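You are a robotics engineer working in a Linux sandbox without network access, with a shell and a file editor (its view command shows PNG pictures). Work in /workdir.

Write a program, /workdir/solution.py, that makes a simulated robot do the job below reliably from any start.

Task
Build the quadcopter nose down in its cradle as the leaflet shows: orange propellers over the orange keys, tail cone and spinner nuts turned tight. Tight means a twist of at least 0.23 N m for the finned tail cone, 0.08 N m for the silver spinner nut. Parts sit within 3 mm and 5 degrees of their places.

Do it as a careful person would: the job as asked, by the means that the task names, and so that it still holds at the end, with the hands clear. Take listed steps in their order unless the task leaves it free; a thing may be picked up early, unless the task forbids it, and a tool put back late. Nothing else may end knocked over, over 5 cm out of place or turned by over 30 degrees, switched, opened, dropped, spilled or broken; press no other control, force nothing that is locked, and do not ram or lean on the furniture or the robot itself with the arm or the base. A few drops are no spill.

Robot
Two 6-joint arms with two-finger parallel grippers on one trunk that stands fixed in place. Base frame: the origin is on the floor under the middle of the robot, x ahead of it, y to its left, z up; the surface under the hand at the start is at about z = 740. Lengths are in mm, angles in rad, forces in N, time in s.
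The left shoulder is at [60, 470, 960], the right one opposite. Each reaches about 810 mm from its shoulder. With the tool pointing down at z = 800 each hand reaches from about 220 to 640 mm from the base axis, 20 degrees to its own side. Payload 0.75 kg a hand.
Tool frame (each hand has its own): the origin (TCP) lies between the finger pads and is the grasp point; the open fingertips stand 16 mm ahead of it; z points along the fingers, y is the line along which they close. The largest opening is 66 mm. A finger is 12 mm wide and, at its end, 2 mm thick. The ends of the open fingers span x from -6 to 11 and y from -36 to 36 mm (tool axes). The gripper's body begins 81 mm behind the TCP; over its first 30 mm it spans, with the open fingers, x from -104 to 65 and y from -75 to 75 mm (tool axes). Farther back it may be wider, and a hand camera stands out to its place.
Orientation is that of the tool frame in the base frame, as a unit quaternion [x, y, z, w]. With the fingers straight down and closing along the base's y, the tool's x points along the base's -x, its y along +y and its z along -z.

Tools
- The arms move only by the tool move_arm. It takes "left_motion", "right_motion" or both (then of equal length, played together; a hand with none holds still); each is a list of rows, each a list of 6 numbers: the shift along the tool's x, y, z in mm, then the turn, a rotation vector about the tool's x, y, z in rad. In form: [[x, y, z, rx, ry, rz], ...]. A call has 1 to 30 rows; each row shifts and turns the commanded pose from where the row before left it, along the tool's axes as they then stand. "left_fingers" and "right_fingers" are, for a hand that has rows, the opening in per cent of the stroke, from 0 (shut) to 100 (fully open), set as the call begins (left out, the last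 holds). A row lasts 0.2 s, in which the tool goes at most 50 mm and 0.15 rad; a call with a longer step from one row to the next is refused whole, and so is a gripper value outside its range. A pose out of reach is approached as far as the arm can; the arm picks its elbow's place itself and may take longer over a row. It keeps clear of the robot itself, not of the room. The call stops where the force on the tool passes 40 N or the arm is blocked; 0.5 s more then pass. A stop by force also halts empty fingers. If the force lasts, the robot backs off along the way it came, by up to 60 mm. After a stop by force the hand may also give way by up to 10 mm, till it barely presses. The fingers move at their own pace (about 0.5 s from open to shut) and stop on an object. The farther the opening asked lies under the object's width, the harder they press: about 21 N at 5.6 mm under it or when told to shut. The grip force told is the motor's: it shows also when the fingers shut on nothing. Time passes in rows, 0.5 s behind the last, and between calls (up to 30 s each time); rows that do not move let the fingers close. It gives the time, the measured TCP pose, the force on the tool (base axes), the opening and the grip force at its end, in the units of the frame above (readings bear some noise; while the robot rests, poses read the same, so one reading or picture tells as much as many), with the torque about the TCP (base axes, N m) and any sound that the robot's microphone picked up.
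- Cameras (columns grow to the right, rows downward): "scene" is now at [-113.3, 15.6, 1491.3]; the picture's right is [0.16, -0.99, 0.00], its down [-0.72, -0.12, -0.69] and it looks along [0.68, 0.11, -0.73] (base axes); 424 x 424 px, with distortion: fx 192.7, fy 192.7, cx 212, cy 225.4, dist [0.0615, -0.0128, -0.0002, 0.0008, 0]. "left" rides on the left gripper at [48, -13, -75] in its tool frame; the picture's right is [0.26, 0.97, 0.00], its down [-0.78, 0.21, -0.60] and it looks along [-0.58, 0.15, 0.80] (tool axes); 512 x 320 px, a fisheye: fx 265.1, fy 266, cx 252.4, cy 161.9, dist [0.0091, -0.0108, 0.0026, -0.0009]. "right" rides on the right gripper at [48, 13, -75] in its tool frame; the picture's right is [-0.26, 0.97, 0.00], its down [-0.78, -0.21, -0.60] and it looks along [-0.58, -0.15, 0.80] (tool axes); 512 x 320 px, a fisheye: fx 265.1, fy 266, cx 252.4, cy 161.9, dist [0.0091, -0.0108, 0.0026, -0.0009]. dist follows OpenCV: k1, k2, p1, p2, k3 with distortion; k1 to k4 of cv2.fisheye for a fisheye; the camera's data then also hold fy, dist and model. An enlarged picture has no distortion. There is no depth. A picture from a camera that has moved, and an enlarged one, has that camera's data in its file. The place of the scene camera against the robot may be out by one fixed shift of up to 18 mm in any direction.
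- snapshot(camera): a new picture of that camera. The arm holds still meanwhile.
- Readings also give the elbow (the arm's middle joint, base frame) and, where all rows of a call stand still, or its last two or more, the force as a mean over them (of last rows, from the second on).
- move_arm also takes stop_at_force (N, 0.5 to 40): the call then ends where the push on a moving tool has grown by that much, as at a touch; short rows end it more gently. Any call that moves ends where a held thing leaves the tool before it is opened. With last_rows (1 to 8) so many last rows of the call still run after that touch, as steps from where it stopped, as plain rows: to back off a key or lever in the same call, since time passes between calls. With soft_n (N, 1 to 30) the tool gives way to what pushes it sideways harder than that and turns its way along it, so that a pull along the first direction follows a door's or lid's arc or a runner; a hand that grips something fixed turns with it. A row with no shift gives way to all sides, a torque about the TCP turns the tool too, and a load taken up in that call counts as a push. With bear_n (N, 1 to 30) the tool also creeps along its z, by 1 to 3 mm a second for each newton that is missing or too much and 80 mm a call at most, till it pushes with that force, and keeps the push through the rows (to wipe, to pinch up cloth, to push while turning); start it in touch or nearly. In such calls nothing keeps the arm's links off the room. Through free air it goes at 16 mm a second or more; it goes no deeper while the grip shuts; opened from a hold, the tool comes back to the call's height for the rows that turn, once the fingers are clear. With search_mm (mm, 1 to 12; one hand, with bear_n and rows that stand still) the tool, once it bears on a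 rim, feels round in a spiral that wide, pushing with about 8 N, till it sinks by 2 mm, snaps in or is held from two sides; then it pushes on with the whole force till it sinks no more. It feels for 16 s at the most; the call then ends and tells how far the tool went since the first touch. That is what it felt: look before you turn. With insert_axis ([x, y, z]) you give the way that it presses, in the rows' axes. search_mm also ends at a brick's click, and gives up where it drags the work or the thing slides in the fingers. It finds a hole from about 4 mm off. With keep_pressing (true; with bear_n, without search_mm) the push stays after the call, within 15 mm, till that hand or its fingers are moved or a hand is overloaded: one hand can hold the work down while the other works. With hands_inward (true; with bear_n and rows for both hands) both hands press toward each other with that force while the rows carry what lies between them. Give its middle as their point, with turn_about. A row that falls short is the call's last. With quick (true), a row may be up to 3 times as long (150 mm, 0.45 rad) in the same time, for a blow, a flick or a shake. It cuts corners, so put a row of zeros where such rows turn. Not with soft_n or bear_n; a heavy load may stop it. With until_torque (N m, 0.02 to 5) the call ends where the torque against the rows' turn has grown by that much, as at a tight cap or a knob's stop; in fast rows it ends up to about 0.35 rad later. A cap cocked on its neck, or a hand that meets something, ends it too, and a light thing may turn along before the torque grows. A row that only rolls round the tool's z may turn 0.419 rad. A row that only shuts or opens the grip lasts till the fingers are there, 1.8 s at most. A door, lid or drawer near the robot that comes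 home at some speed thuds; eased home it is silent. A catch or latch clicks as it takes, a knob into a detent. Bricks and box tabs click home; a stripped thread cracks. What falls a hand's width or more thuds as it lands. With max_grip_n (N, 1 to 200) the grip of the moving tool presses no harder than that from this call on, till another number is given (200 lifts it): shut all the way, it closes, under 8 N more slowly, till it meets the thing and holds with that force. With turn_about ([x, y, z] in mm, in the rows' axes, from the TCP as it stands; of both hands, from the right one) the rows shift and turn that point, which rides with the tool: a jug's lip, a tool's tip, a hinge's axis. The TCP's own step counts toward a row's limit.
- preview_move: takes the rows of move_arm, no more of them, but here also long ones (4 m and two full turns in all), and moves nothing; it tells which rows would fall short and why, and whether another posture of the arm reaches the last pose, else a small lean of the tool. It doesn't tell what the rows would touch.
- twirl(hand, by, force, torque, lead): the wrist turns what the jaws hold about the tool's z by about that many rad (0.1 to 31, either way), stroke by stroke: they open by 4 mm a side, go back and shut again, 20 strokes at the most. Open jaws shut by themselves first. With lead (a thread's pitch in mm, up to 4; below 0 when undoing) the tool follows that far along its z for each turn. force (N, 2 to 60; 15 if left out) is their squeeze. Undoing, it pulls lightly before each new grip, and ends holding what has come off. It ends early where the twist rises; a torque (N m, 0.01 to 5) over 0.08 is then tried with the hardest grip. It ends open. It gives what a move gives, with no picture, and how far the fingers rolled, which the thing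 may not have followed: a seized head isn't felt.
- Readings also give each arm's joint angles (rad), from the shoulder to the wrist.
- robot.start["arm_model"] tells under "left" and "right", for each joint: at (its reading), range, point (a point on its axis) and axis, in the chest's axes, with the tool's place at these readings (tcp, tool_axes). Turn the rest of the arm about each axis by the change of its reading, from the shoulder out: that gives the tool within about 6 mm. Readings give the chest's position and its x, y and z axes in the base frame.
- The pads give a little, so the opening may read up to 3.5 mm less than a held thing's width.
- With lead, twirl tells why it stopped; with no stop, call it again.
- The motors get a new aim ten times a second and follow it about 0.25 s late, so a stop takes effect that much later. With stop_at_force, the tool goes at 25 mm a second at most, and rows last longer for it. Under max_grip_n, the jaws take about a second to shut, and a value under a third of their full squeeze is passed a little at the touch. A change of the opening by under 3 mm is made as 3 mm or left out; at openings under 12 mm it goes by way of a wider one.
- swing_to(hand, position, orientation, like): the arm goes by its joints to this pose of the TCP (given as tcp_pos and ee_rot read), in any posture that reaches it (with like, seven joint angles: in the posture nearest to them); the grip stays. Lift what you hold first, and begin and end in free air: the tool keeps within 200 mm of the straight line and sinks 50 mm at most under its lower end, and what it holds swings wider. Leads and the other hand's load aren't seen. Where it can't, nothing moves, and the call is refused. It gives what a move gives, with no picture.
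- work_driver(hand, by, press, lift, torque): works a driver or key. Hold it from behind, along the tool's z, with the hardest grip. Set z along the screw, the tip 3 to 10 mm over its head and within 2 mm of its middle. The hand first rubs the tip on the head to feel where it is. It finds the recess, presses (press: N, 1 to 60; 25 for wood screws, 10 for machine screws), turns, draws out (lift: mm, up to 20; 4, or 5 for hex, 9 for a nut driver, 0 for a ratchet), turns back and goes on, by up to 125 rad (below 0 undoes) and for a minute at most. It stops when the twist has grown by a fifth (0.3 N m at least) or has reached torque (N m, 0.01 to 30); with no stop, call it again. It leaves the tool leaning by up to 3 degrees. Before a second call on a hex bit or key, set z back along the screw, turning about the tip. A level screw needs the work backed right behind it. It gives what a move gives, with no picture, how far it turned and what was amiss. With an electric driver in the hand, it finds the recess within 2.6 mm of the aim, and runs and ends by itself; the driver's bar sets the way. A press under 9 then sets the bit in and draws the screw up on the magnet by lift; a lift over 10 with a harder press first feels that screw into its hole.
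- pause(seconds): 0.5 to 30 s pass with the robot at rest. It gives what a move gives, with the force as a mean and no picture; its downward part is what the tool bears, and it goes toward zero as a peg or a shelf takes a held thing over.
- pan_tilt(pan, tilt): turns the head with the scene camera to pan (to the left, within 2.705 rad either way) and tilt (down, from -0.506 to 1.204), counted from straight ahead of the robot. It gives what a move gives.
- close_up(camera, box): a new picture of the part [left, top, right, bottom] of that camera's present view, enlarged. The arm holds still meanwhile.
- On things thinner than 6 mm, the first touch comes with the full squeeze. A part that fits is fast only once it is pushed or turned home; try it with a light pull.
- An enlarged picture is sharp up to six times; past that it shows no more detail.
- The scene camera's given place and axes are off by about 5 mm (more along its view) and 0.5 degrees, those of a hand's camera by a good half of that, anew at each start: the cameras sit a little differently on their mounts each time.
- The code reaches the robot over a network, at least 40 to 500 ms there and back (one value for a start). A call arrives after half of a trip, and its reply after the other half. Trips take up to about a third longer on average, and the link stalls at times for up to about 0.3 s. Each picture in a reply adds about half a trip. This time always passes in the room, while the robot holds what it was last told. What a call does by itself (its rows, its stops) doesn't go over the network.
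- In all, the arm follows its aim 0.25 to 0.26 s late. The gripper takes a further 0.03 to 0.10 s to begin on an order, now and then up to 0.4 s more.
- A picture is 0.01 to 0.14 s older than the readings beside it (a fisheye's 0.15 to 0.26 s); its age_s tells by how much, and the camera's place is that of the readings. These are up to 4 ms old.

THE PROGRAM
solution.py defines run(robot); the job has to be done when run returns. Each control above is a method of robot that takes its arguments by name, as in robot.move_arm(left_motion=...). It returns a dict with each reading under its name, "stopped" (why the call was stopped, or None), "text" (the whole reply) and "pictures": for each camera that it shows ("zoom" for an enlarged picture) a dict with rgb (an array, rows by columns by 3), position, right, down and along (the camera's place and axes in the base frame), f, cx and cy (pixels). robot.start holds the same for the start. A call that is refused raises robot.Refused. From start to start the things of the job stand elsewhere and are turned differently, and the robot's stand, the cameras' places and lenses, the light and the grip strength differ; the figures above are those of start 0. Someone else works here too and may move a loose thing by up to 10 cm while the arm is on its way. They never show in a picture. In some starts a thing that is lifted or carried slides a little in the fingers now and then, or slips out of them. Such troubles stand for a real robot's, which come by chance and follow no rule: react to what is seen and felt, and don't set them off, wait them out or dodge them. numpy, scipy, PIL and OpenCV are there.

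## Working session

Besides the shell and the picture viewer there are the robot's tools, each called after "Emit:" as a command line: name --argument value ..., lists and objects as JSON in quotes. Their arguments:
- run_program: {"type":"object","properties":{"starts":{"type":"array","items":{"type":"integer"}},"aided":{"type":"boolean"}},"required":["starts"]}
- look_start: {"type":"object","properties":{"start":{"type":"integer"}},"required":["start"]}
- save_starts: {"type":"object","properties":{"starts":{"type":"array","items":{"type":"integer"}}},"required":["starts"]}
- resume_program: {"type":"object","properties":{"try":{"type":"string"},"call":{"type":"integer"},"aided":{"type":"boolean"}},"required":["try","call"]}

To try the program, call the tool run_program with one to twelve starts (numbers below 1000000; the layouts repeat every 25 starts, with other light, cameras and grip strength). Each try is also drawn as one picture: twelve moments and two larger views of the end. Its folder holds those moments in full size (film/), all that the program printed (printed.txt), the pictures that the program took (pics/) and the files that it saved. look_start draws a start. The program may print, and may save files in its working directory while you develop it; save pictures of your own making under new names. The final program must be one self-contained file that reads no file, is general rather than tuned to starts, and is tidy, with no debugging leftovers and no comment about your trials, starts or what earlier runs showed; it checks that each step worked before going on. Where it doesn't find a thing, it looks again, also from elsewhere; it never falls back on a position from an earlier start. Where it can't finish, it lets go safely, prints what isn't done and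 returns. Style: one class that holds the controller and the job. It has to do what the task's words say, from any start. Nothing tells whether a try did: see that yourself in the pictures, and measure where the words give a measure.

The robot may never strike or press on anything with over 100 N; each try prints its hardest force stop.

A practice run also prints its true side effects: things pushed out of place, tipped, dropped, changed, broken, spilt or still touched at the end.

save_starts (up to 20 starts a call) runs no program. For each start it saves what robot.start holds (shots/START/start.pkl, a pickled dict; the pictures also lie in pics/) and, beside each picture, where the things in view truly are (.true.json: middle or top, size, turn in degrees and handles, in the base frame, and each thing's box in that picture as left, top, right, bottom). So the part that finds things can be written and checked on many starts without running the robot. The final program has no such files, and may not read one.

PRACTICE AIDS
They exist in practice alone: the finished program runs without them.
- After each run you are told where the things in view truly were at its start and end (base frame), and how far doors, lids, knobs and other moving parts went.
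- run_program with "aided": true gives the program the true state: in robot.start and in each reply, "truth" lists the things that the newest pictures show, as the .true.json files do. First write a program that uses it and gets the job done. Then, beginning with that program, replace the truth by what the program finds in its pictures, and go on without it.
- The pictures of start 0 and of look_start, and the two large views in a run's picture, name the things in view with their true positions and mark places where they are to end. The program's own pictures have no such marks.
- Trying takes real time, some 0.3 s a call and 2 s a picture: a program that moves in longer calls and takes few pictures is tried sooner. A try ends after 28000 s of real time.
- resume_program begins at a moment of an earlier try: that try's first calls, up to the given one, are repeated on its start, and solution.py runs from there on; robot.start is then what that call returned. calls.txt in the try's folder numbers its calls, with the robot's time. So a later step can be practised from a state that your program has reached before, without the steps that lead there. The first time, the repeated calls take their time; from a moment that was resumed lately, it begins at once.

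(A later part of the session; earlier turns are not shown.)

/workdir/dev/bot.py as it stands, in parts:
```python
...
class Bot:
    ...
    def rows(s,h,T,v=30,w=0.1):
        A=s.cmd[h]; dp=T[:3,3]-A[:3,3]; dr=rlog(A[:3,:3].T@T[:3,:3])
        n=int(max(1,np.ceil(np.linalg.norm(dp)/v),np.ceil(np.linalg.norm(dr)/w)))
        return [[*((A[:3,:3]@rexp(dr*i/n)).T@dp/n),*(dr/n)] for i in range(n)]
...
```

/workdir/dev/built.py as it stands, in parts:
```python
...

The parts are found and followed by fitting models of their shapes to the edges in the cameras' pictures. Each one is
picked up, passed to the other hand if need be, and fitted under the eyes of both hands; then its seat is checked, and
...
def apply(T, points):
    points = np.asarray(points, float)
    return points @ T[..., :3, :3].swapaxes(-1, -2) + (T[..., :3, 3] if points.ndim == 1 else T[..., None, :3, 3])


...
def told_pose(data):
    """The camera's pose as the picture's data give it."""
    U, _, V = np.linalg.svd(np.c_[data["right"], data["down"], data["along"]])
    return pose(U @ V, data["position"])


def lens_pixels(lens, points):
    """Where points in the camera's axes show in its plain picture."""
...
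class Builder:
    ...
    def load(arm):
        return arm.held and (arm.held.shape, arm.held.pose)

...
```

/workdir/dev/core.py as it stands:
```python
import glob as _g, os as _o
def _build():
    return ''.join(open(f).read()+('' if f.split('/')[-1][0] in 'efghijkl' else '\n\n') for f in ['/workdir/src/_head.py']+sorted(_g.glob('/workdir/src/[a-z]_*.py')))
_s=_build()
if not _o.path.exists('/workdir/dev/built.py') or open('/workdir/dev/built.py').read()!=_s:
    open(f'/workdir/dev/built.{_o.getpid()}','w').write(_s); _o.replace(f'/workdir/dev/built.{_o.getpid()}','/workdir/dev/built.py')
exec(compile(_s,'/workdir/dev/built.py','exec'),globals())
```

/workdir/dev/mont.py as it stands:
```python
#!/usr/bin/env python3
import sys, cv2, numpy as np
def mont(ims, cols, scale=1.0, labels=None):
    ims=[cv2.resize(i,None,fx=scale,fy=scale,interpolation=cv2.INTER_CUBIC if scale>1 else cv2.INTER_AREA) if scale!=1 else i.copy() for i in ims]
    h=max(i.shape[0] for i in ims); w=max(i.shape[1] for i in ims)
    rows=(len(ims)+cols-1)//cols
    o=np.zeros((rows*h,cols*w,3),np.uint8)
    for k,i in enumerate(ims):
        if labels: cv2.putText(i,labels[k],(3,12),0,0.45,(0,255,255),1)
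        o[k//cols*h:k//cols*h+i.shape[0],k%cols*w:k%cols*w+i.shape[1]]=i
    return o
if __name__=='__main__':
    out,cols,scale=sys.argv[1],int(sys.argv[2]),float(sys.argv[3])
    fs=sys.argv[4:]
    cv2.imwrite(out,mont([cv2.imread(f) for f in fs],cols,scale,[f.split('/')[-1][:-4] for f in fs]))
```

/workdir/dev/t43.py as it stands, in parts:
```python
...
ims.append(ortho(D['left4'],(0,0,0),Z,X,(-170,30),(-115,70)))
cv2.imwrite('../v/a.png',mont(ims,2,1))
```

Emit:
save_starts --starts '[1020,1021,1022,1023,1024,1025,1026,1027,1028,1029,1030,1031,1032,1033,1034,1035,1036,1037,1038,1039]'

```text
shots/1020: start.pkl, pics/000_scene.true.json, pics/000_right.true.json, pics/000_left.true.json
shots/1021: start.pkl, pics/000_scene.true.json, pics/000_right.true.json, pics/000_left.true.json
shots/1022: start.pkl, pics/000_scene.true.json, pics/000_right.true.json, pics/000_left.true.json
shots/1023: start.pkl, pics/000_scene.true.json, pics/000_right.true.json, pics/000_left.true.json
shots/1024: start.pkl, pics/000_scene.true.json, pics/000_right.true.json, pics/000_left.true.json
shots/1025: start.pkl, pics/000_scene.true.json, pics/000_right.true.json, pics/000_left.true.json
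shots/1026: start.pkl, pics/000_scene.true.json, pics/000_right.true.json, pics/000_left.true.json
shots/1027: start.pkl, pics/000_scene.true.json, pics/000_right.true.json, pics/000_left.true.json
shots/1028: start.pkl, pics/000_scene.true.json, pics/000_right.true.json, pics/000_left.true.json
shots/1029: start.pkl, pics/000_scene.true.json, pics/000_right.true.json, pics/000_left.true.json
shots/1030: start.pkl, pics/000_scene.true.json, pics/000_right.true.json, pics/000_left.true.json
shots/1031: start.pkl, pics/000_scene.true.json, pics/000_right.true.json, pics/000_left.true.json
shots/1032: start.pkl, pics/000_scene.true.json, pics/000_right.true.json, pics/000_left.true.json
shots/1033: start.pkl, pics/000_scene.true.json, pics/000_right.true.json, pics/000_left.true.json
shots/1034: start.pkl, pics/000_scene.true.json, pics/000_right.true.json, pics/000_left.true.json
shots/1035: start.pkl, pics/000_scene.true.json, pics/000_right.true.json, pics/000_left.true.json
shots/1036: start.pkl, pics/000_scene.true.json, pics/000_right.true.json, pics/000_left.true.json
shots/1037: start.pkl, pics/000_scene.true.json, pics/000_right.true.json, pics/000_left.true.json
shots/1038: start.pkl, pics/000_scene.true.json, pics/000_right.true.json, pics/000_left.true.json
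shots/1039: start.pkl, pics/000_scene.true.json, pics/000_right.true.json, pics/000_left.true.json
```

Emit:
save_starts --starts '[1040,1041,1042,1043,1044,1045,1046,1047,1048,1049,1050,1051,1052,1053,1054,1055,1056,1057,1058,1059]'

```text
shots/1040: start.pkl, pics/000_scene.true.json, pics/000_right.true.json, pics/000_left.true.json
shots/1041: start.pkl, pics/000_scene.true.json, pics/000_right.true.json, pics/000_left.true.json
shots/1042: start.pkl, pics/000_scene.true.json, pics/000_right.true.json, pics/000_left.true.json
shots/1043: start.pkl, pics/000_scene.true.json, pics/000_right.true.json, pics/000_left.true.json
shots/1044: start.pkl, pics/000_scene.true.json, pics/000_right.true.json, pics/000_left.true.json
shots/1045: start.pkl, pics/000_scene.true.json, pics/000_right.true.json, pics/000_left.true.json
shots/1046: start.pkl, pics/000_scene.true.json, pics/000_right.true.json, pics/000_left.true.json
shots/1047: start.pkl, pics/000_scene.true.json, pics/000_right.true.json, pics/000_left.true.json
shots/1048: start.pkl, pics/000_scene.true.json, pics/000_right.true.json, pics/000_left.true.json
shots/1049: start.pkl, pics/000_scene.true.json, pics/000_right.true.json, pics/000_left.true.json
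shots/1050: start.pkl, pics/000_scene.true.json, pics/000_right.true.json, pics/000_left.true.json
shots/1051: start.pkl, pics/000_scene.true.json, pics/000_right.true.json, pics/000_left.true.json
shots/1052: start.pkl, pics/000_scene.true.json, pics/000_right.true.json, pics/000_left.true.json
shots/1053: start.pkl, pics/000_scene.true.json, pics/000_right.true.json, pics/000_left.true.json
shots/1054: start.pkl, pics/000_scene.true.json, pics/000_right.true.json, pics/000_left.true.json
shots/1055: start.pkl, pics/000_scene.true.json, pics/000_right.true.json, pics/000_left.true.json
shots/1056: start.pkl, pics/000_scene.true.json, pics/000_right.true.json, pics/000_left.true.json
shots/1057: start.pkl, pics/000_scene.true.json, pics/000_right.true.json, pics/000_left.true.json
shots/1058: start.pkl, pics/000_scene.true.json, pics/000_right.true.json, pics/000_left.true.json
shots/1059: start.pkl, pics/000_scene.true.json, pics/000_right.true.json, pics/000_left.true.json
```

```bash
cd /workdir/dev; export OPENBLAS_NUM_THREADS=1; cat > t54.py <<'E'
from harness import *
from mont import mont
import glob
ims=[];rows=[]
for n in sorted(map(int,os.listdir('../shots'))):
  s=pickle.load(open(f'../shots/{n}/start.pkl','rb')); out=[]; row=[]
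  for cam in ('scene','left','right'):
    lens=s['pictures'][cam]; C=told_pose(lens)
    pts=np.c_[np.mgrid[280:700:8,-450:550:8].reshape(2,-1).T]; pts=np.c_[pts,np.full(len(pts),TABLE)]
    L=apply(inv(C),pts); px=lens_pixels(lens,L).round().astype(int); ok=((px>=0)&(px<lens['rgb'].shape[1::-1])).all(1)&(L[:,2]>0)
    c=lens['rgb'][px[ok,1],px[ok,0]]+6.; lg=np.log(c); g=lg.mean(1)
    k=g>np.median(g)
    f=np.c_[g,lg[:,0]-lg[:,2],lg[:,1]-g]
    out.append(np.median(f[k],0)); row.append(cv2.resize(lens['rgb'][...,::-1],(160,100) if cam!='scene' else (100,100)))
  rows.append((n,np.array(out))); ims.append(cv2.putText(np.hstack(row).copy(),str(n),(2,14),0,.5,(0,255,255),1))
for n,o in sorted(rows,key=lambda r:r[1][0,1]): print(n,o[0],o[1],o[2])
order=np.argsort([r[1][0,1] for r in rows])
ims=[ims[i] for i in order]; ims+= [0*ims[0]]*(-len(ims)%5)
cv2.imwrite('../v/a.png',np.vstack([np.hstack(ims[i:i+5]) for i in range(0,len(ims),5)]))
E
python3 t54.py
```

```text
121 [ 4.7  -0.33  0.07] [4.81 0.23 0.03] [4.54 0.21 0.03]
1055 [5.13 0.02 0.02] [5.2  0.16 0.02] [5.12 0.08 0.01]
1019 [4.82 0.04 0.04] [4.79 0.19 0.02] [4.7  0.21 0.02]
1041 [4.96 0.08 0.03] [5.08 0.15 0.02] [5.02 0.2  0.01]
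1017 [4.95 0.08 0.01] [5.01 0.14 0.03] [4.95 0.07 0.01]
1022 [4.63 0.08 0.02] [4.73 0.17 0.03] [4.58 0.17 0.02]
1006 [4.93 0.09 0.03] [5.33 0.15 0.02] [5.03 0.18 0.02]
1005 [4.66 0.09 0.02] [4.89 0.15 0.02] [4.87 0.03 0.  ]
1053 [4.81 0.09 0.04] [4.83 0.22 0.01] [4.86 0.21 0.01]
16 [4.62 0.1  0.01] [4.95 0.12 0.01] [4.69 0.12 0.01]
1012 [4.9  0.1  0.02] [5.02 0.14 0.02] [4.96 0.12 0.03]
1015 [4.71 0.1  0.02] [4.78 0.18 0.02] [4.76 0.16 0.02]
1042 [4.93 0.11 0.02] [5.   0.19 0.02] [5.02 0.11 0.  ]
1010 [4.82 0.11 0.02] [5.04 0.16 0.02] [4.76 0.04 0.01]
1036 [4.81 0.11 0.03] [4.84 0.16 0.03] [4.87 0.14 0.02]
1039 [4.88 0.11 0.04] [4.99 0.18 0.03] [4.72 0.16 0.04]
12 [4.66 0.11 0.03] [4.71 0.2  0.02] [4.79 0.29 0.02]
1051 [4.75 0.12 0.03] [4.9  0.18 0.03] [5.14 0.08 0.01]
1003 [5.06 0.12 0.03] [5.1  0.16 0.02] [4.86 0.19 0.03]
1044 [4.89 0.12 0.03] [5.02 0.16 0.02] [5.03 0.15 0.02]
1034 [4.58 0.13 0.03] [4.78 0.34 0.  ] [4.66 0.29 0.02]
18 [4.68 0.13 0.01] [4.73 0.14 0.02] [4.47 0.17 0.01]
1049 [4.74 0.14 0.03] [4.91 0.15 0.03] [4.5  0.13 0.02]
0 [4.48 0.14 0.03] [4.78 0.06 0.02] [4.55 0.12 0.03]
1027 [4.54 0.14 0.  ] [4.76 0.23 0.02] [4.58 0.25 0.02]
1047 [4.7  0.14 0.03] [4.98 0.17 0.03] [5.05 0.17 0.02]
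1016 [4.64 0.15 0.04] [4.98 0.17 0.04] [4.73 0.23 0.03]
1002 [4.85 0.15 0.02] [5.15 0.17 0.02] [4.84 0.13 0.03]
5 [5.02 0.16 0.02] [5.06 0.16 0.02] [5.06 0.13 0.02]
23 [4.84 0.16 0.02] [4.95 0.17 0.03] [4.8  0.23 0.02]
1030 [4.81 0.16 0.02] [4.87 0.16 0.03] [4.95 0.17 0.02]
1004 [4.89 0.17 0.02] [4.96 0.23 0.02] [4.84 0.2  0.02]
3 [4.6  0.17 0.03] [4.68 0.23 0.02] [4.39 0.16 0.02]
1035 [4.54 0.17 0.03] [4.74 0.17 0.03] [4.49 0.12 0.03]
1050 [4.63 0.17 0.03] [4.73 0.18 0.03] [4.63 0.11 0.02]
2 [4.59 0.17 0.02] [4.5  0.19 0.01] [4.56 0.14 0.01]
1032 [4.67 0.17 0.04] [4.84 0.14 0.04] [4.64 0.15 0.02]
1040 [4.61 0.17 0.03] [4.61 0.16 0.04] [4.51 0.13 0.03]
24 [4.73 0.17 0.01] [4.72 0.23 0.02] [4.68 0.23 0.01]
11 [4.89 0.17 0.03] [5.13 0.14 0.02] [4.74 0.13 0.03]
1058 [4.88 0.17 0.02] [5.25 0.14 0.02] [5.14 0.16 0.03]
15 [4.72 0.17 0.02] [4.8  0.19 0.01] [4.5  0.14 0.02]
4 [4.68 0.18 0.03] [4.86 0.26 0.04] [4.71 0.09 0.05]
1031 [4.86 0.18 0.02] [4.95 0.07 0.03] [4.89 0.09 0.04]
1020 [4.53 0.18 0.02] [4.73 0.18 0.02] [4.75 0.15 0.01]
1023 [4.72 0.18 0.02] [4.75 0.24 0.02] [4.78 0.2  0.03]
1048 [4.86 0.18 0.03] [5.09 0.23 0.03] [4.78 0.21 0.03]
1038 [5.03 0.18 0.02] [5.11 0.15 0.03] [4.9  0.16 0.03]
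1 [4.72 0.19 0.04] [4.92 0.16 0.02] [4.71 0.2  0.03]
1054 [4.78 0.19 0.03] [5.12 0.15 0.03] [4.7  0.25 0.03]
10 [4.45 0.19 0.03] [4.47 0.11 0.02] [4.21 0.25 0.01]
1026 [4.71 0.19 0.01] [4.77 0.19 0.02] [4.8  0.13 0.01]
14 [4.89 0.19 0.02] [5.15 0.2  0.02] [4.84 0.09 0.02]
1028 [4.89 0.2  0.02] [4.84 0.13 0.03] [4.85 0.12 0.02]
7 [4.65 0.2  0.03] [4.82 0.21 0.03] [4.73 0.15 0.02]
13 [4.61 0.2  0.03] [4.56 0.19 0.04] [4.57 0.24 0.03]
1046 [4.88 0.2  0.04] [5.14 0.15 0.03] [4.87 0.26 0.03]
1045 [4.56 0.2  0.03] [4.71 0.22 0.02] [4.75 0.22 0.03]
1007 [4.54 0.21 0.02] [4.64 0.1  0.03] [4.57 0.08 0.03]
1011 [4.6  0.21 0.03] [4.8  0.21 0.03] [4.68 0.16 0.04]
22 [4.76 0.21 0.03] [4.83 0.18 0.03] [4.67 0.23 0.03]
1009 [4.7  0.21 0.01] [4.86 0.14 0.02] [4.8  0.23 0.02]
1059 [4.77 0.21 0.03] [4.99 0.26 0.02] [4.95 0.35 0.02]
1025 [4.55 0.22 0.03] [4.71 0.17 0.02] [4.79 0.22 0.03]
9 [4.7  0.22 0.04] [4.74 0.21 0.03] [4.76 0.23 0.04]
1008 [4.68 0.22 0.03] [4.85 0.22 0.03] [4.79 0.28 0.02]
1037 [4.93 0.22 0.03] [5.27 0.17 0.04] [4.87 0.27 0.03]
20 [4.77 0.22 0.02] [4.75 0.3  0.02] [4.76 0.22 0.02]
1052 [4.71 0.23 0.04] [4.9  0.16 0.04] [4.82 0.17 0.03]
1013 [4.67 0.23 0.02] [4.87 0.25 0.02] [4.7  0.18 0.01]
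19 [4.47 0.23 0.  ] [4.52 0.21 0.01] [4.41 0.2  0.01]
1014 [4.88 0.23 0.02] [5.09 0.17 0.03] [4.98 0.18 0.03]
17 [4.58 0.24 0.01] [4.85 0.24 0.01] [ 4.91  0.15 -0.  ]
21 [5.   0.24 0.04] [5.03 0.35 0.03] [4.82 0.31 0.03]
1043 [4.9  0.25 0.02] [5.18 0.2  0.03] [4.97 0.15 0.03]
6 [4.6  0.25 0.03] [4.95 0.32 0.03] [4.69 0.26 0.03]
1024 [4.72 0.26 0.03] [4.83 0.21 0.03] [4.6  0.29 0.03]
1029 [4.66 0.27 0.03] [4.78 0.29 0.03] [4.62 0.19 0.02]
1018 [5.   0.27 0.02] [5.04 0.18 0.02] [5.08 0.17 0.02]
8 [4.55 0.27 0.03] [4.72 0.25 0.04] [4.72 0.26 0.04]
1056 [4.72 0.27 0.03] [4.78 0.31 0.03] [4.78 0.26 0.03]
1001 [4.99 0.28 0.01] [5.08 0.17 0.01] [4.96 0.13 0.01]
1021 [4.87 0.3  0.02] [4.92 0.24 0.03] [4.65 0.25 0.03]
1033 [4.77 0.37 0.02] [4.84 0.22 0.03] [4.73 0.24 0.03]
1057 [4.66 0.39 0.01] [4.74 0.15 0.03] [4.55 0.13 0.02]
```

View /workdir/v/a.png

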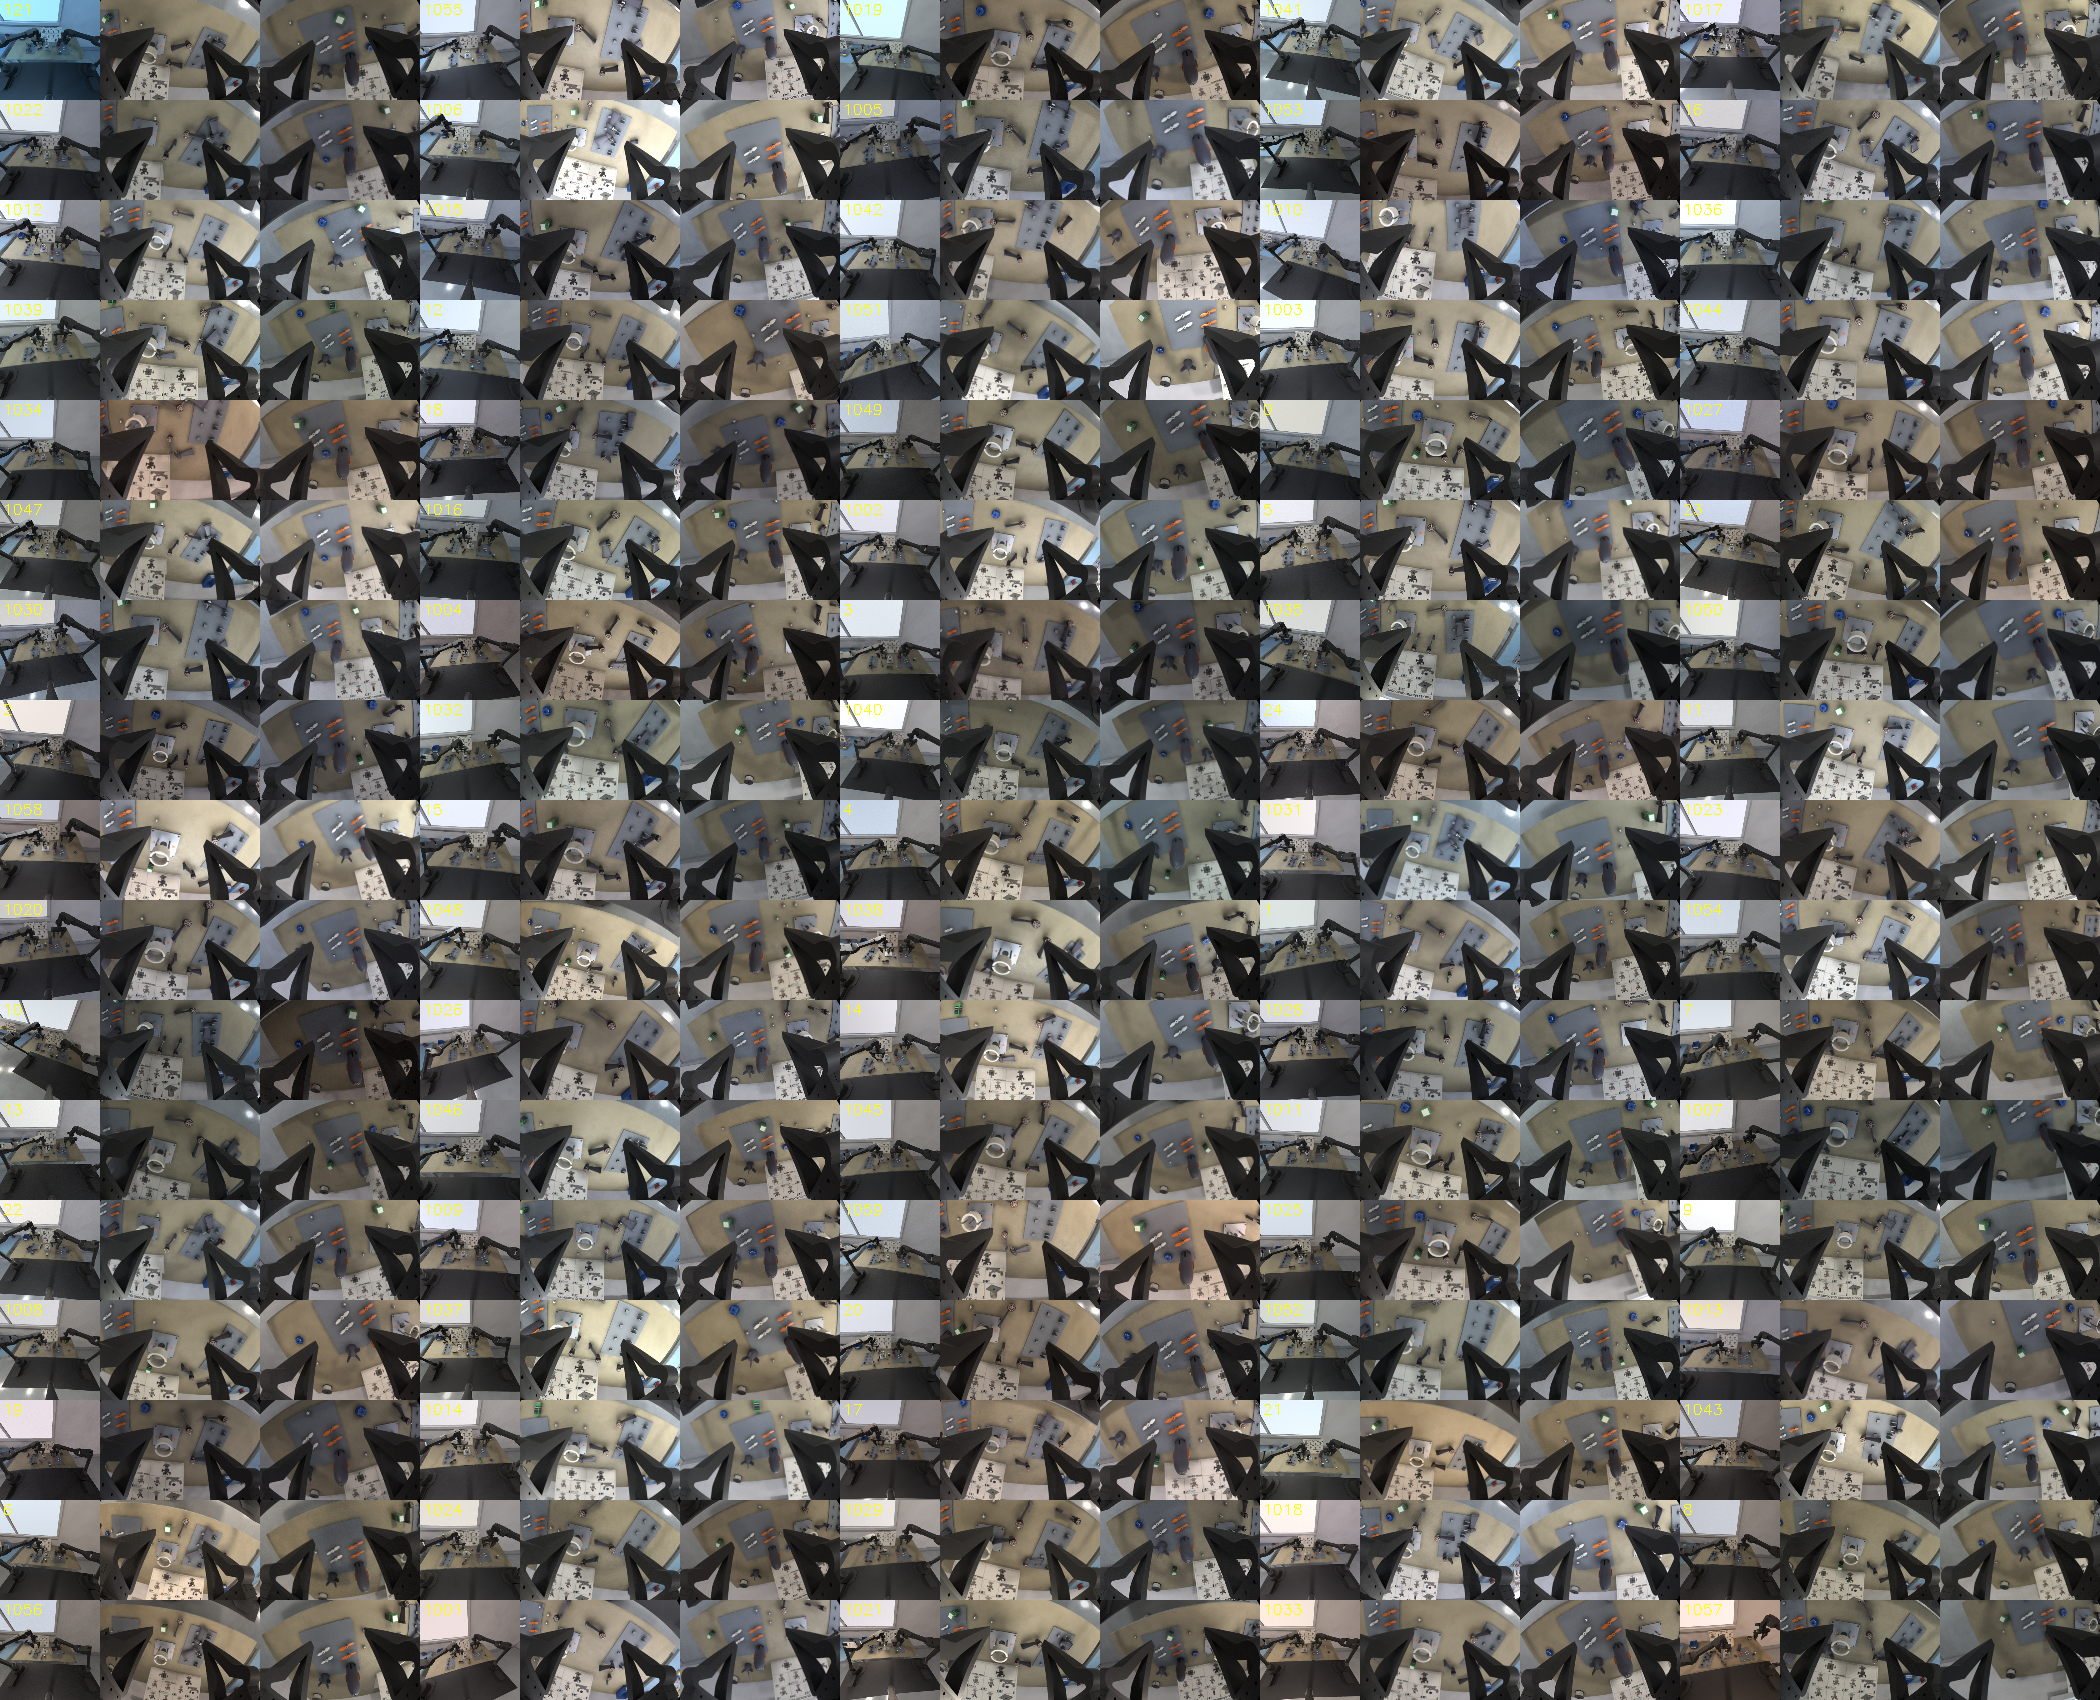

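```bash
cd /workdir; ls src; cat src/d_vision.py; cat dev/t54.py
```

```text
_head.py
a_geometry.py
b_shapes.py
c_parts.py
c_zkinds.py
d_vision.py
e_estimate.py
f_see.py
f_zfind.py
g_move.py
h_plan.py
i_handle.py
j_build.py
k_screw.py
l_job.py
# ---------------------------------------------------------------- fitting shapes to the edges in a picture

BINS = 8


def told_pose(data):
    """The camera's pose as the picture's data give it."""
    U, _, V = np.linalg.svd(np.c_[data["right"], data["down"], data["along"]])
    return pose(U @ V, data["position"])


def lens_pixels(lens, points):
    """Where points in the camera's axes show in its plain picture."""
    r = np.maximum(np.hypot(points[:, 0], points[:, 1]), 1e-6)
    angle = np.arctan2(r, points[:, 2])
    if len(lens["dist"]) == 5:
        angle = np.tan(np.minimum(angle, 1.0))
    bent = angle * (1 + lens["dist"][0] * angle ** 2 + lens["dist"][1] * angle ** 4)
    return (lens["cx"], lens["cy"]) + lens["f"] * points[:, :2] * (bent / r)[:, None]


def make_picture(data):
    """An enlarged (hence pinhole) picture, in tones that make the grain about even."""
    tone = np.sqrt(data["rgb"].astype(np.float32) + 4)
    grey = tone.mean(2)
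    tone = np.dstack([grey, 0.6 * (tone[..., 0] - tone[..., 2]), 0.9 * (tone[..., 1] - grey)])
    smooth = cv2.GaussianBlur(tone, (0, 0), 1.0)
    grain = np.median(np.linalg.norm(smooth[::3, 2::3][:, :100] - smooth[::3, :-2:3][:, :100], axis=2)) / 2
    return SimpleNamespace(rgb=data["rgb"], tone=tone, smooth=smooth, grain=max(grain, 0.012), f=data["f"],
                           centre=np.array([data["cx"], data["cy"]]) - 0.5, size=np.array(grey.shape[::-1]),
                           told=told_pose(data), maps={}, covered=None)


def project(picture, points):
    """Pixels of points given in the camera's axes."""
    return picture.centre + picture.f * points[..., :2] / np.maximum(points[..., 2:], 1e-3)


def ridges(picture):
    """The strength of the picture's thin edges, and their directions in steps of a half turn / BINS."""
    if "ridges" not in picture.maps:
        xx = yy = xy = 0
        for channel in cv2.split(picture.smooth):
            gx, gy = (cv2.Sobel(channel, cv2.CV_32F, k, 1 - k, scale=1 / 8) for k in (1, 0))
            xx, yy, xy = xx + gx * gx, yy + gy * gy, xy + gx * gy
        power, angle = cv2.cartToPolar(cv2.blur(xx - yy, (3, 3)), cv2.blur(2 * xy, (3, 3)))
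        rows, cols = np.indices(power.shape, dtype=np.float32, sparse=True)
        dx, dy = cv2.polarToCart(None, angle / 2)
        strength = power / (power + np.float32(3.5 * picture.grain) ** 2)
        for sign in (1, -1):
            strength *= power >= cv2.remap(power, cols + sign * dx, rows + sign * dy, cv2.INTER_LINEAR)
        picture.maps["ridges"] = strength, angle * (BINS / 2 / np.pi)
    return picture.maps["ridges"]


def edge_maps(picture, level):
    """For each of BINS directions, how near each pixel is to an edge of that direction; it reaches 2 ** level px."""
    if level not in picture.maps:
        cell, (strength, turns), maps = 2 ** max(level - 1, 0), ridges(picture), []
        i = np.flatnonzero(strength > 0.02)
        strengths, turns, ridge = 127 * strength.flat[i], turns.flat[i], np.zeros(strength.shape, np.uint8)
        for k in range(BINS):
            ridge.flat[i] = strengths * np.clip(1.6 - 1.3 * np.abs(wrap(turns - k, BINS)), 0, 1)
            pooled = cv2.dilate(ridge, np.ones((cell, cell), np.uint8), anchor=(0, 0))[::cell, ::cell]
            maps.append(cv2.GaussianBlur(cv2.dilate(pooled, np.ones((3, 3), np.uint8)), (0, 0), 1.0 if level else 0.7))
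        maps = np.array(maps, np.int8)
        maps -= (cv2.blur(maps.mean(0, np.float32), (9, 9)) * 0.7).astype(np.int8)
        picture.maps[level] = (np.pad(maps, ((0, 0), (1, 1), (1, 1))), cell)
    return picture.maps[level]


def edge_score(picture, level, pixels, bins):
    """The mean match of edge samples at these pixels (..., samples, 2) with the picture's edges."""
    maps, cell = edge_maps(picture, level)
    u = np.clip((pixels[..., 0] + 0.5) / cell + 1, 0, maps.shape[2] - 1).astype(np.int32)
    v = np.clip((pixels[..., 1] + 0.5) / cell + 1, 0, maps.shape[1] - 1).astype(np.int32)
    return maps.take((bins * maps.shape[1] + v) * maps.shape[2] + u).mean(-1, np.float32) / 127


def visible_edges(picture, shape, T, others=(), count=400, border=3):
    """Up to `count` samples of the edges that show when the shape stands at T in the camera's axes.

    `others` are the (shape, pose, margin) of what may stand in front of it."""
    R, eye = T[:3, :3], inv(T)[:3, 3]
    rays = eye - shape.points
    f1, f2 = (rays * shape.n1).sum(1), (rays * shape.n2).sum(1)
    rim = f1 * f2 < 0
    i = np.flatnonzero(rim | shape.sharp & (np.minimum(f1, f2) > 0.12 * np.linalg.norm(eye - shape.middle)))
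    points = apply(T, shape.points[i])
    pixels = project(picture, points)
    inside = (points[:, 2] > 15) & (pixels > border).all(1) & (pixels < picture.size - 1 - border).all(1)
    if picture.covered is not None and border > 0:
        inside[inside] = picture.covered[tuple(pixels[inside].astype(int).T[::-1])]
    i, points, pixels = i[inside], points[inside], pixels[inside]
    along = project(picture, points + shape.tangents[i] @ R.T * 0.1) - pixels
    run = np.cumsum(np.linalg.norm(along, axis=1) * 10 * shape.lengths[i])
    if len(i):
        pick = np.unique(np.floor(run / max(3.0, run[-1] / (1.6 * count))), return_index=True)[1]
        i, points, pixels, along = i[pick], points[pick], pixels[pick], along[pick]
    seen = ~hidden(shape.points[i] + 0.5 * unit(rays[i]), eye, shape, -0.03)
    for other, U, margin in others:
        V = inv(U)
        seen[seen] = ~hidden(apply(V, points[seen] - (2 * margin + 0.5) * unit(points[seen])), V[:3, 3], other, margin)
    j = np.flatnonzero(seen)
    if len(j) > count:
        j = j[np.linspace(0, len(j) - 1, count).astype(int)]
    i, points, pixels = i[j], points[j], pixels[j]
    normals = unit(along[j])[:, ::-1] * (1, -1)
    outward = project(picture, points + np.where((f1[i] < 0)[:, None], shape.n1[i], shape.n2[i]) @ R.T * 0.1) - pixels
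    normals *= np.where(rim[i] & ((outward * normals).sum(1) < 0), -1, 1)[:, None]
    bins = np.round(np.arctan2(normals[:, 1], normals[:, 0]) * BINS / np.pi).astype(int) % BINS
    return SimpleNamespace(index=i, points=shape.points[i], pixels=pixels, normals=normals, bins=bins, rim=rim[i])


def pixel_slopes(picture, T, points):
    """How the pixels of the shape's points follow a small step of its pose T: (points, 2, 6)."""
    c = apply(T, points)
    A = (T[:2, :3] - (c[:, :2] / c[:, 2:])[:, :, None] * T[2, :3]) * (picture.f / c[:, 2])[:, None, None]
    return np.concatenate([A, np.cross(points[:, None], A)], axis=2)


def edge_peaks(picture, edges, reach):
    """The edges that the picture has across each sample, within `reach` px: their offsets and strengths."""
    s = np.arange(-reach - 2, reach + 2.1, 0.5, dtype=np.float32)
    across = edges.pixels[:, None] + s[:, None] * edges.normals[:, None]
    along = edges.normals[:, None, ::-1] * (1, -1)
    profile = sum(cv2.remap(picture.tone, (across + k * along).astype(np.float32), None, cv2.INTER_LINEAR,
                            borderMode=cv2.BORDER_REPLICATE) for k in (-2.4, -1.2, 0, 1.2, 2.4)) / 5
    kernel = np.array([[-1, -3, -4, -3, 0, 3, 4, 3, 1]], np.float32) / 24
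    slope = np.linalg.norm(cv2.filter2D(profile, -1, kernel, borderType=cv2.BORDER_REPLICATE), axis=2)
    a, b, c = slope[:, 3:-5], slope[:, 4:-4], slope[:, 5:-3]
    offsets = s[4:-4] + 0.25 * (a - c) / np.minimum(a + c - 2 * b, -1e-9)
    power = np.maximum(b - picture.grain, 0) ** 2
    rival = cv2.dilate(b, np.ones((1, 13), np.uint8))
    return offsets, ((b > a) & (b >= c)) * power / (power + (2.5 * picture.grain) ** 2) * (b / (rival + 1e-9)) ** 0.5


def match_peaks(offsets, strengths, expected, width):
    """For each sample, the offset of the edge that best fits the expected one, and how well (0 to 1)."""
    fit = strengths * np.exp(-0.5 * np.minimum(((offsets - expected[:, None]) / width) ** 2, 50))
    best = fit.argmax(1)
    rows = np.arange(len(best))
    return np.where(fit[rows, best] > 1e-6, offsets[rows, best], expected), fit[rows, best]


def search_pose(picture, shape, T, cov, others, rng, draws=1500):
    """The best pose by drawing many from the prior and then ever nearer to the best of them."""
    edges = visible_edges(picture, shape, T, others, count=130, border=-20)
    if len(edges.index) < 12:
        return T
    root = np.linalg.cholesky(cov + 1e-12 * np.eye(6))
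    slopes = pixel_slopes(picture, T, edges.points) @ root
    across = np.einsum("ni,nij->nj", edges.normals, slopes)
    power, axes = np.linalg.eigh(across.T @ across / len(across))
    power = np.sqrt(power.clip(1e-9))
    if power[-1] < 1.0:
        return T
    flat = (slopes @ axes).reshape(-1, 6).T.astype(np.float32)
    level = int(np.clip(np.round(np.log2(power[-1] / 2)), 0, 4))
    u = rng.normal(size=(2 * draws, 6)) * np.where(power > 0.7 * 2 ** level, 1.3, 0.5)
    u[0] = 0
    for level in [*range(level, 0, -1), 1, 0, 0]:
        pixels = edges.pixels.astype(np.float32) + (u.astype(np.float32) @ flat).reshape(len(u), -1, 2)
        score = edge_score(picture, level, pixels, edges.bins) - 0.004 * (u ** 2).sum(1)
        best = u[np.argsort(-score)[:draws // 40]]
        u = np.repeat(best, 40, axis=0)
        u += rng.normal(size=u.shape) * np.minimum(0.45 * 2 ** level / power, 0.5) * rng.uniform(0.2, 1.2, (len(u), 1))
        u[::40] = best
    return T @ step(root @ axes @ best[0])


def fit_pose(picture, shape, prior, cov, others=(), start=None):
    """Fits the shape's pose in the camera's axes to the picture, from a prior pose and its covariance.

    Gives the pose, the picture's own information about it (matrix and vector), and the share of the edges that
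    were found; or None where too little of the shape shows."""
    T = prior if start is None else start
    stiffness = np.linalg.inv(cov + 1e-12 * np.eye(6))
    for widths in ((3.0, 2.5, 2.0, 1.5), (1.5, 1.2, 1.0), (1.0, 0.9, 0.9)):
        edges = visible_edges(picture, shape, T, others)
        if len(edges.index) < 12:
            return None
        J = np.einsum("ni,nij->nj", edges.normals, pixel_slopes(picture, T, edges.points))
        offsets, strengths = edge_peaks(picture, edges, int(2.5 * widths[0]) + 1)
        pull = stiffness @ gap(T, prior)
        v = np.zeros(6)
        for width in widths:
            found, fit = match_peaks(offsets, strengths, J @ v, width)
            weight = fit / width ** 2 * 0.5
            H, g = J.T @ (J * weight[:, None]), J.T @ (weight * found)
            v = np.linalg.solve(H + stiffness, g + pull)
        T = T @ step(v)
    fit = match_peaks(offsets, strengths, J @ v, 1.2)[1]
    return SimpleNamespace(pose=T, information=H, pull=g - H @ v, quality=fit.mean(), count=len(fit), edges=edges,
                           fits=fit)


def best_fit(picture, shape, prior, cov, others, rng):
    """Searches and fits the pose, more often where the match is poor."""
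    best = None
    for _ in range(3):
        T = search_pose(picture, shape, prior, cov, others, rng)
        fit = fit_pose(picture, shape, prior, cov, others, search_pose(picture, shape, T, cov / 9, others, rng, 600))
        if fit and best and stride(gap(fit.pose, best.pose)) < 1.5:
            return best
        if fit and (best is None or fit.quality > best.quality):
            best = fit
        if best and best.quality > 0.75:
            break
    return best


def fit_noise(picture, shape, T):
    """The covariance of a fit's errors that no number of edge samples takes away; it is widest along the ray."""
    ray = shape.middle - inv(T)[:3, 3]
    distance = np.linalg.norm(ray)
    blur = 0.1 + 0.15 * distance / picture.f
    cov = spread(blur, np.degrees(blur / shape.radius))
    cov[:3, :3] += np.outer(ray, ray) * (blur / shape.radius) ** 2
    A = adjoint(pose(p=shape.middle))
    return A @ cov @ A.T


def colours_at(picture, points, others):
    """The colours of those points, given in the camera's axes, that show."""
    for shape, T, margin in others:
        points = points[~hidden(apply(inv(T), points), inv(T)[:3, 3], shape, margin)]
    pixels = project(picture, points).round().astype(int)
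    return picture.rgb[tuple(pixels[((pixels >= 0) & (pixels < picture.size)).all(1)].T[::-1])] + 2.0


def key_test(picture, thing, T, others):
    """Whether the orange keys of the thing at T show where they should, and not a quarter turn off; None if neither."""
    counts = []
    for U in (T, T @ KINDS[thing.kind].flip):
        red, _, blue = colours_at(picture, apply(U, KINDS[thing.kind].keys), [*others, (thing.shape, U, -0.5)]).T
        counts.append((red > 1.9 * blue).sum())
    return counts[0] > counts[1] if max(counts) > 5 + 3 * min(counts) else None


def label_test(picture, thing, T, others):
    """Whether the pack at T has its white label where it should; None if no end of it shows, or glare hides its colour."""
    eye, top = inv(T)[:3, 3], KINDS[thing.kind].top[2]
    z = top * (eye[2] > top / 2)
    middle, rim = (colours_at(picture, apply(T, points), others) for points in
                   (np.vstack([circle(r, z, 12) for r in (3, 6, 9)]), mirrored([(13, 0, z), (0, 13, z)], 0, 1)))
    if len(middle) < 15 or len(rim) < 4 or (eye[2] - z) * (1 if z else -1) < 0.25 * np.linalg.norm(eye - z * Z):
        return None
    white = (middle.min(1) > 0.7 * middle.max(1)) & (middle.min(1) > 1.25 * np.median(rim.min(1)))
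    if white.mean() > 0.7:
        return z > 0
    return z == 0 if white.mean() < 0.4 and np.median(rim[:, 1] / rim[:, 0]) > 1.3 else None


# ---------------------------------------------------------------- finding things on the table

def top_view(tiles, C, low, high, zoom):
    """Joins enlarged pictures of the camera at C into one that looks straight down from there on a part of the table,
    with `zoom` pixels to the millimetre."""
    def lens(f, centre):
        return np.array([[f, 0, centre[0]], [0, f, centre[1]], [0, 0, 1]])

    cy, cx, f = zoom * (np.r_[high, TABLE] - C[:3, 3]) * (1, 1, -1)
    view = dict(f=f, cx=cx, cy=cy, position=C[:3, 3], right=-Y, down=-X, along=-Z)
    size, total, weights = tuple((zoom * np.subtract(high, low))[::-1].astype(int)), 0, 0
    for picture in tiles:
        H = (lens(f, (cx - 0.5, cy - 0.5)) @ told_pose(view)[:3, :3].T @ C[:3, :3]
             @ np.linalg.inv(lens(picture.f, picture.centre)))
        ramp = np.minimum.outer(*(np.minimum(np.arange(n), np.arange(n)[::-1]) for n in picture.size[::-1])).clip(0, 12)
        weight = cv2.warpPerspective(ramp.astype(np.float32), H, size)[..., None] ** 2 + 1e-4
        total = total + weight * cv2.warpPerspective(picture.rgb, H, size, flags=cv2.INTER_CUBIC, borderMode=cv2.BORDER_REPLICATE)
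        weights = weights + weight
    picture = make_picture(dict(view, rgb=total / weights))
    picture.covered, picture.known, picture.zoom = weights[..., 0] > 1, np.zeros(size[::-1], bool), zoom
    picture.grain = max(picture.grain, np.median([tile.grain for tile in tiles]))
    picture.tints = tints(picture)
    return picture


def sweep(picture, shape, rest, turns, spots, level, swivel):
    """For each of the spots on the table, the best match of the resting shape with a top view, and its pose there.

    Its x may point away from the base's x by `swivel` at most."""
    height, to_camera = picture.told[2, 3] - TABLE, inv(picture.told)
    spots = apply(to_camera, spots) @ (1, 1j, 0)
    rings, scores, poses = np.round(np.arctan(np.abs(spots) / height) / 0.16), np.zeros(len(spots)), np.zeros((len(spots), 4, 4))
    sector = 2 * np.pi / turns
    headings = np.linspace(0, sector, int(np.ceil(min(0.7 * picture.zoom * shape.radius * sector / 2 ** level, 90))), False)
    for ring, heading in itertools.product(np.unique(rings), headings):
        i = np.flatnonzero(rings == ring)
        i = i[np.abs(wrap(heading - np.angle(spots[i]) - np.pi / 2)) <= swivel]
        if len(i):
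            distance, outward = np.abs(spots[i]), np.angle(spots[i])
            T = pose(rx(np.pi) @ rz(heading), (distance.mean(), 0, height)) @ rest
            edges, farther = visible_edges(picture, shape, T, count=48, border=-1e4), distance - distance.mean()
            pixels = ((edges.pixels - picture.centre) @ (1, 1j) + farther[:, None] * picture.f / apply(T, edges.points)[:, 2])
            pixels = (pixels * np.exp(1j * outward)[:, None] + picture.centre @ (1, 1j)).astype(np.complex64)
            bins = np.round((outward[:, None] + np.angle(edges.normals @ (1, 1j))) * BINS / np.pi).astype(np.int32) % BINS
            score = edge_score(picture, level, pixels[..., None].view(np.float32), bins)
            j = score > scores[i]
            scores[i[j]], poses[i[j]] = score[j], picture.told @ pose(rz(outward[j])) @ pose(p=np.outer(farther[j], X)) @ T
    return scores, poses


def silhouette(picture, shape, T, thinnest=0):
    """Which pixels the shape's solids, but for thin plates, cover when it stands at T in the camera's axes."""
    mask = np.zeros(picture.size[::-1], np.uint8)
    for hull in shape.hulls:
        points = apply(T, hull.points)
        if points[:, 2].min() > 10 and hull.high[2] - hull.low[2] > thinnest:
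            cv2.fillConvexPoly(mask, cv2.convexHull(project(picture, points).round().astype(np.int32)), 1)
    return mask


def grown(mask, by):
    return cv2.dilate(mask, np.ones((2 * by + 1,) * 2, np.uint8)) > 0


def explain(picture, shape, T):
    """Wipes the edges of a known thing from those that are searched."""
    mask = silhouette(picture, shape, T, 8)
    columns, rows = visible_edges(picture, shape, T, count=5000).pixels.round().astype(int).T
    mask[rows, columns] = 1
    picture.known |= grown(mask, round(2.4 * picture.zoom))
    ridges(picture)[0][picture.known] = 0
    picture.maps = {"ridges": ridges(picture)}


def tints(picture):
    """Which pixels of a top view have each tint."""
    logs = np.log(cv2.blur(picture.rgb.clip(0).astype(np.float32), (2, 2)) + 6)
    grey = logs.mean(2)
    light, warm, green = grey - np.median(grey[picture.covered]), logs[..., 0] - logs[..., 2], logs[..., 1] - grey
    glint = grey - cv2.medianBlur((40 * grey).astype(np.uint8), 30 * picture.zoom + 1) / 40
    masks = {"green": green > 0.12, "blue": warm < -0.45, "orange": warm > 0.65, "white": (light > 0.2) & (warm < 0.3),
             "dark": (light < -0.1) & (np.abs(warm + 0.07) < 0.2), "grey": np.abs(warm + 0.05) < 0.15,
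             "pale": light > -0.6, "shiny": (glint > 0.22) & (np.abs(warm) < 0.25)}
    return {tint: mask & picture.covered for tint, mask in masks.items()}
from harness import *
from mont import mont
import glob
ims=[];rows=[]
for n in sorted(map(int,os.listdir('../shots'))):
  s=pickle.load(open(f'../shots/{n}/start.pkl','rb')); out=[]; row=[]
  for cam in ('scene','left','right'):
    lens=s['pictures'][cam]; C=told_pose(lens)
    pts=np.c_[np.mgrid[280:700:8,-450:550:8].reshape(2,-1).T]; pts=np.c_[pts,np.full(len(pts),TABLE)]
    L=apply(inv(C),pts); px=lens_pixels(lens,L).round().astype(int); ok=((px>=0)&(px<lens['rgb'].shape[1::-1])).all(1)&(L[:,2]>0)
    c=lens['rgb'][px[ok,1],px[ok,0]]+6.; lg=np.log(c); g=lg.mean(1)
    k=g>np.median(g)
    f=np.c_[g,lg[:,0]-lg[:,2],lg[:,1]-g]
    out.append(np.median(f[k],0)); row.append(cv2.resize(lens['rgb'][...,::-1],(160,100) if cam!='scene' else (100,100)))
  rows.append((n,np.array(out))); ims.append(cv2.putText(np.hstack(row).copy(),str(n),(2,14),0,.5,(0,255,255),1))
for n,o in sorted(rows,key=lambda r:r[1][0,1]): print(n,o[0],o[1],o[2])
order=np.argsort([r[1][0,1] for r in rows])
ims=[ims[i] for i in order]; ims+= [0*ims[0]]*(-len(ims)%5)
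cv2.imwrite('../v/a.png',np.vstack([np.hstack(ims[i:i+5]) for i in range(0,len(ims),5)]))
```

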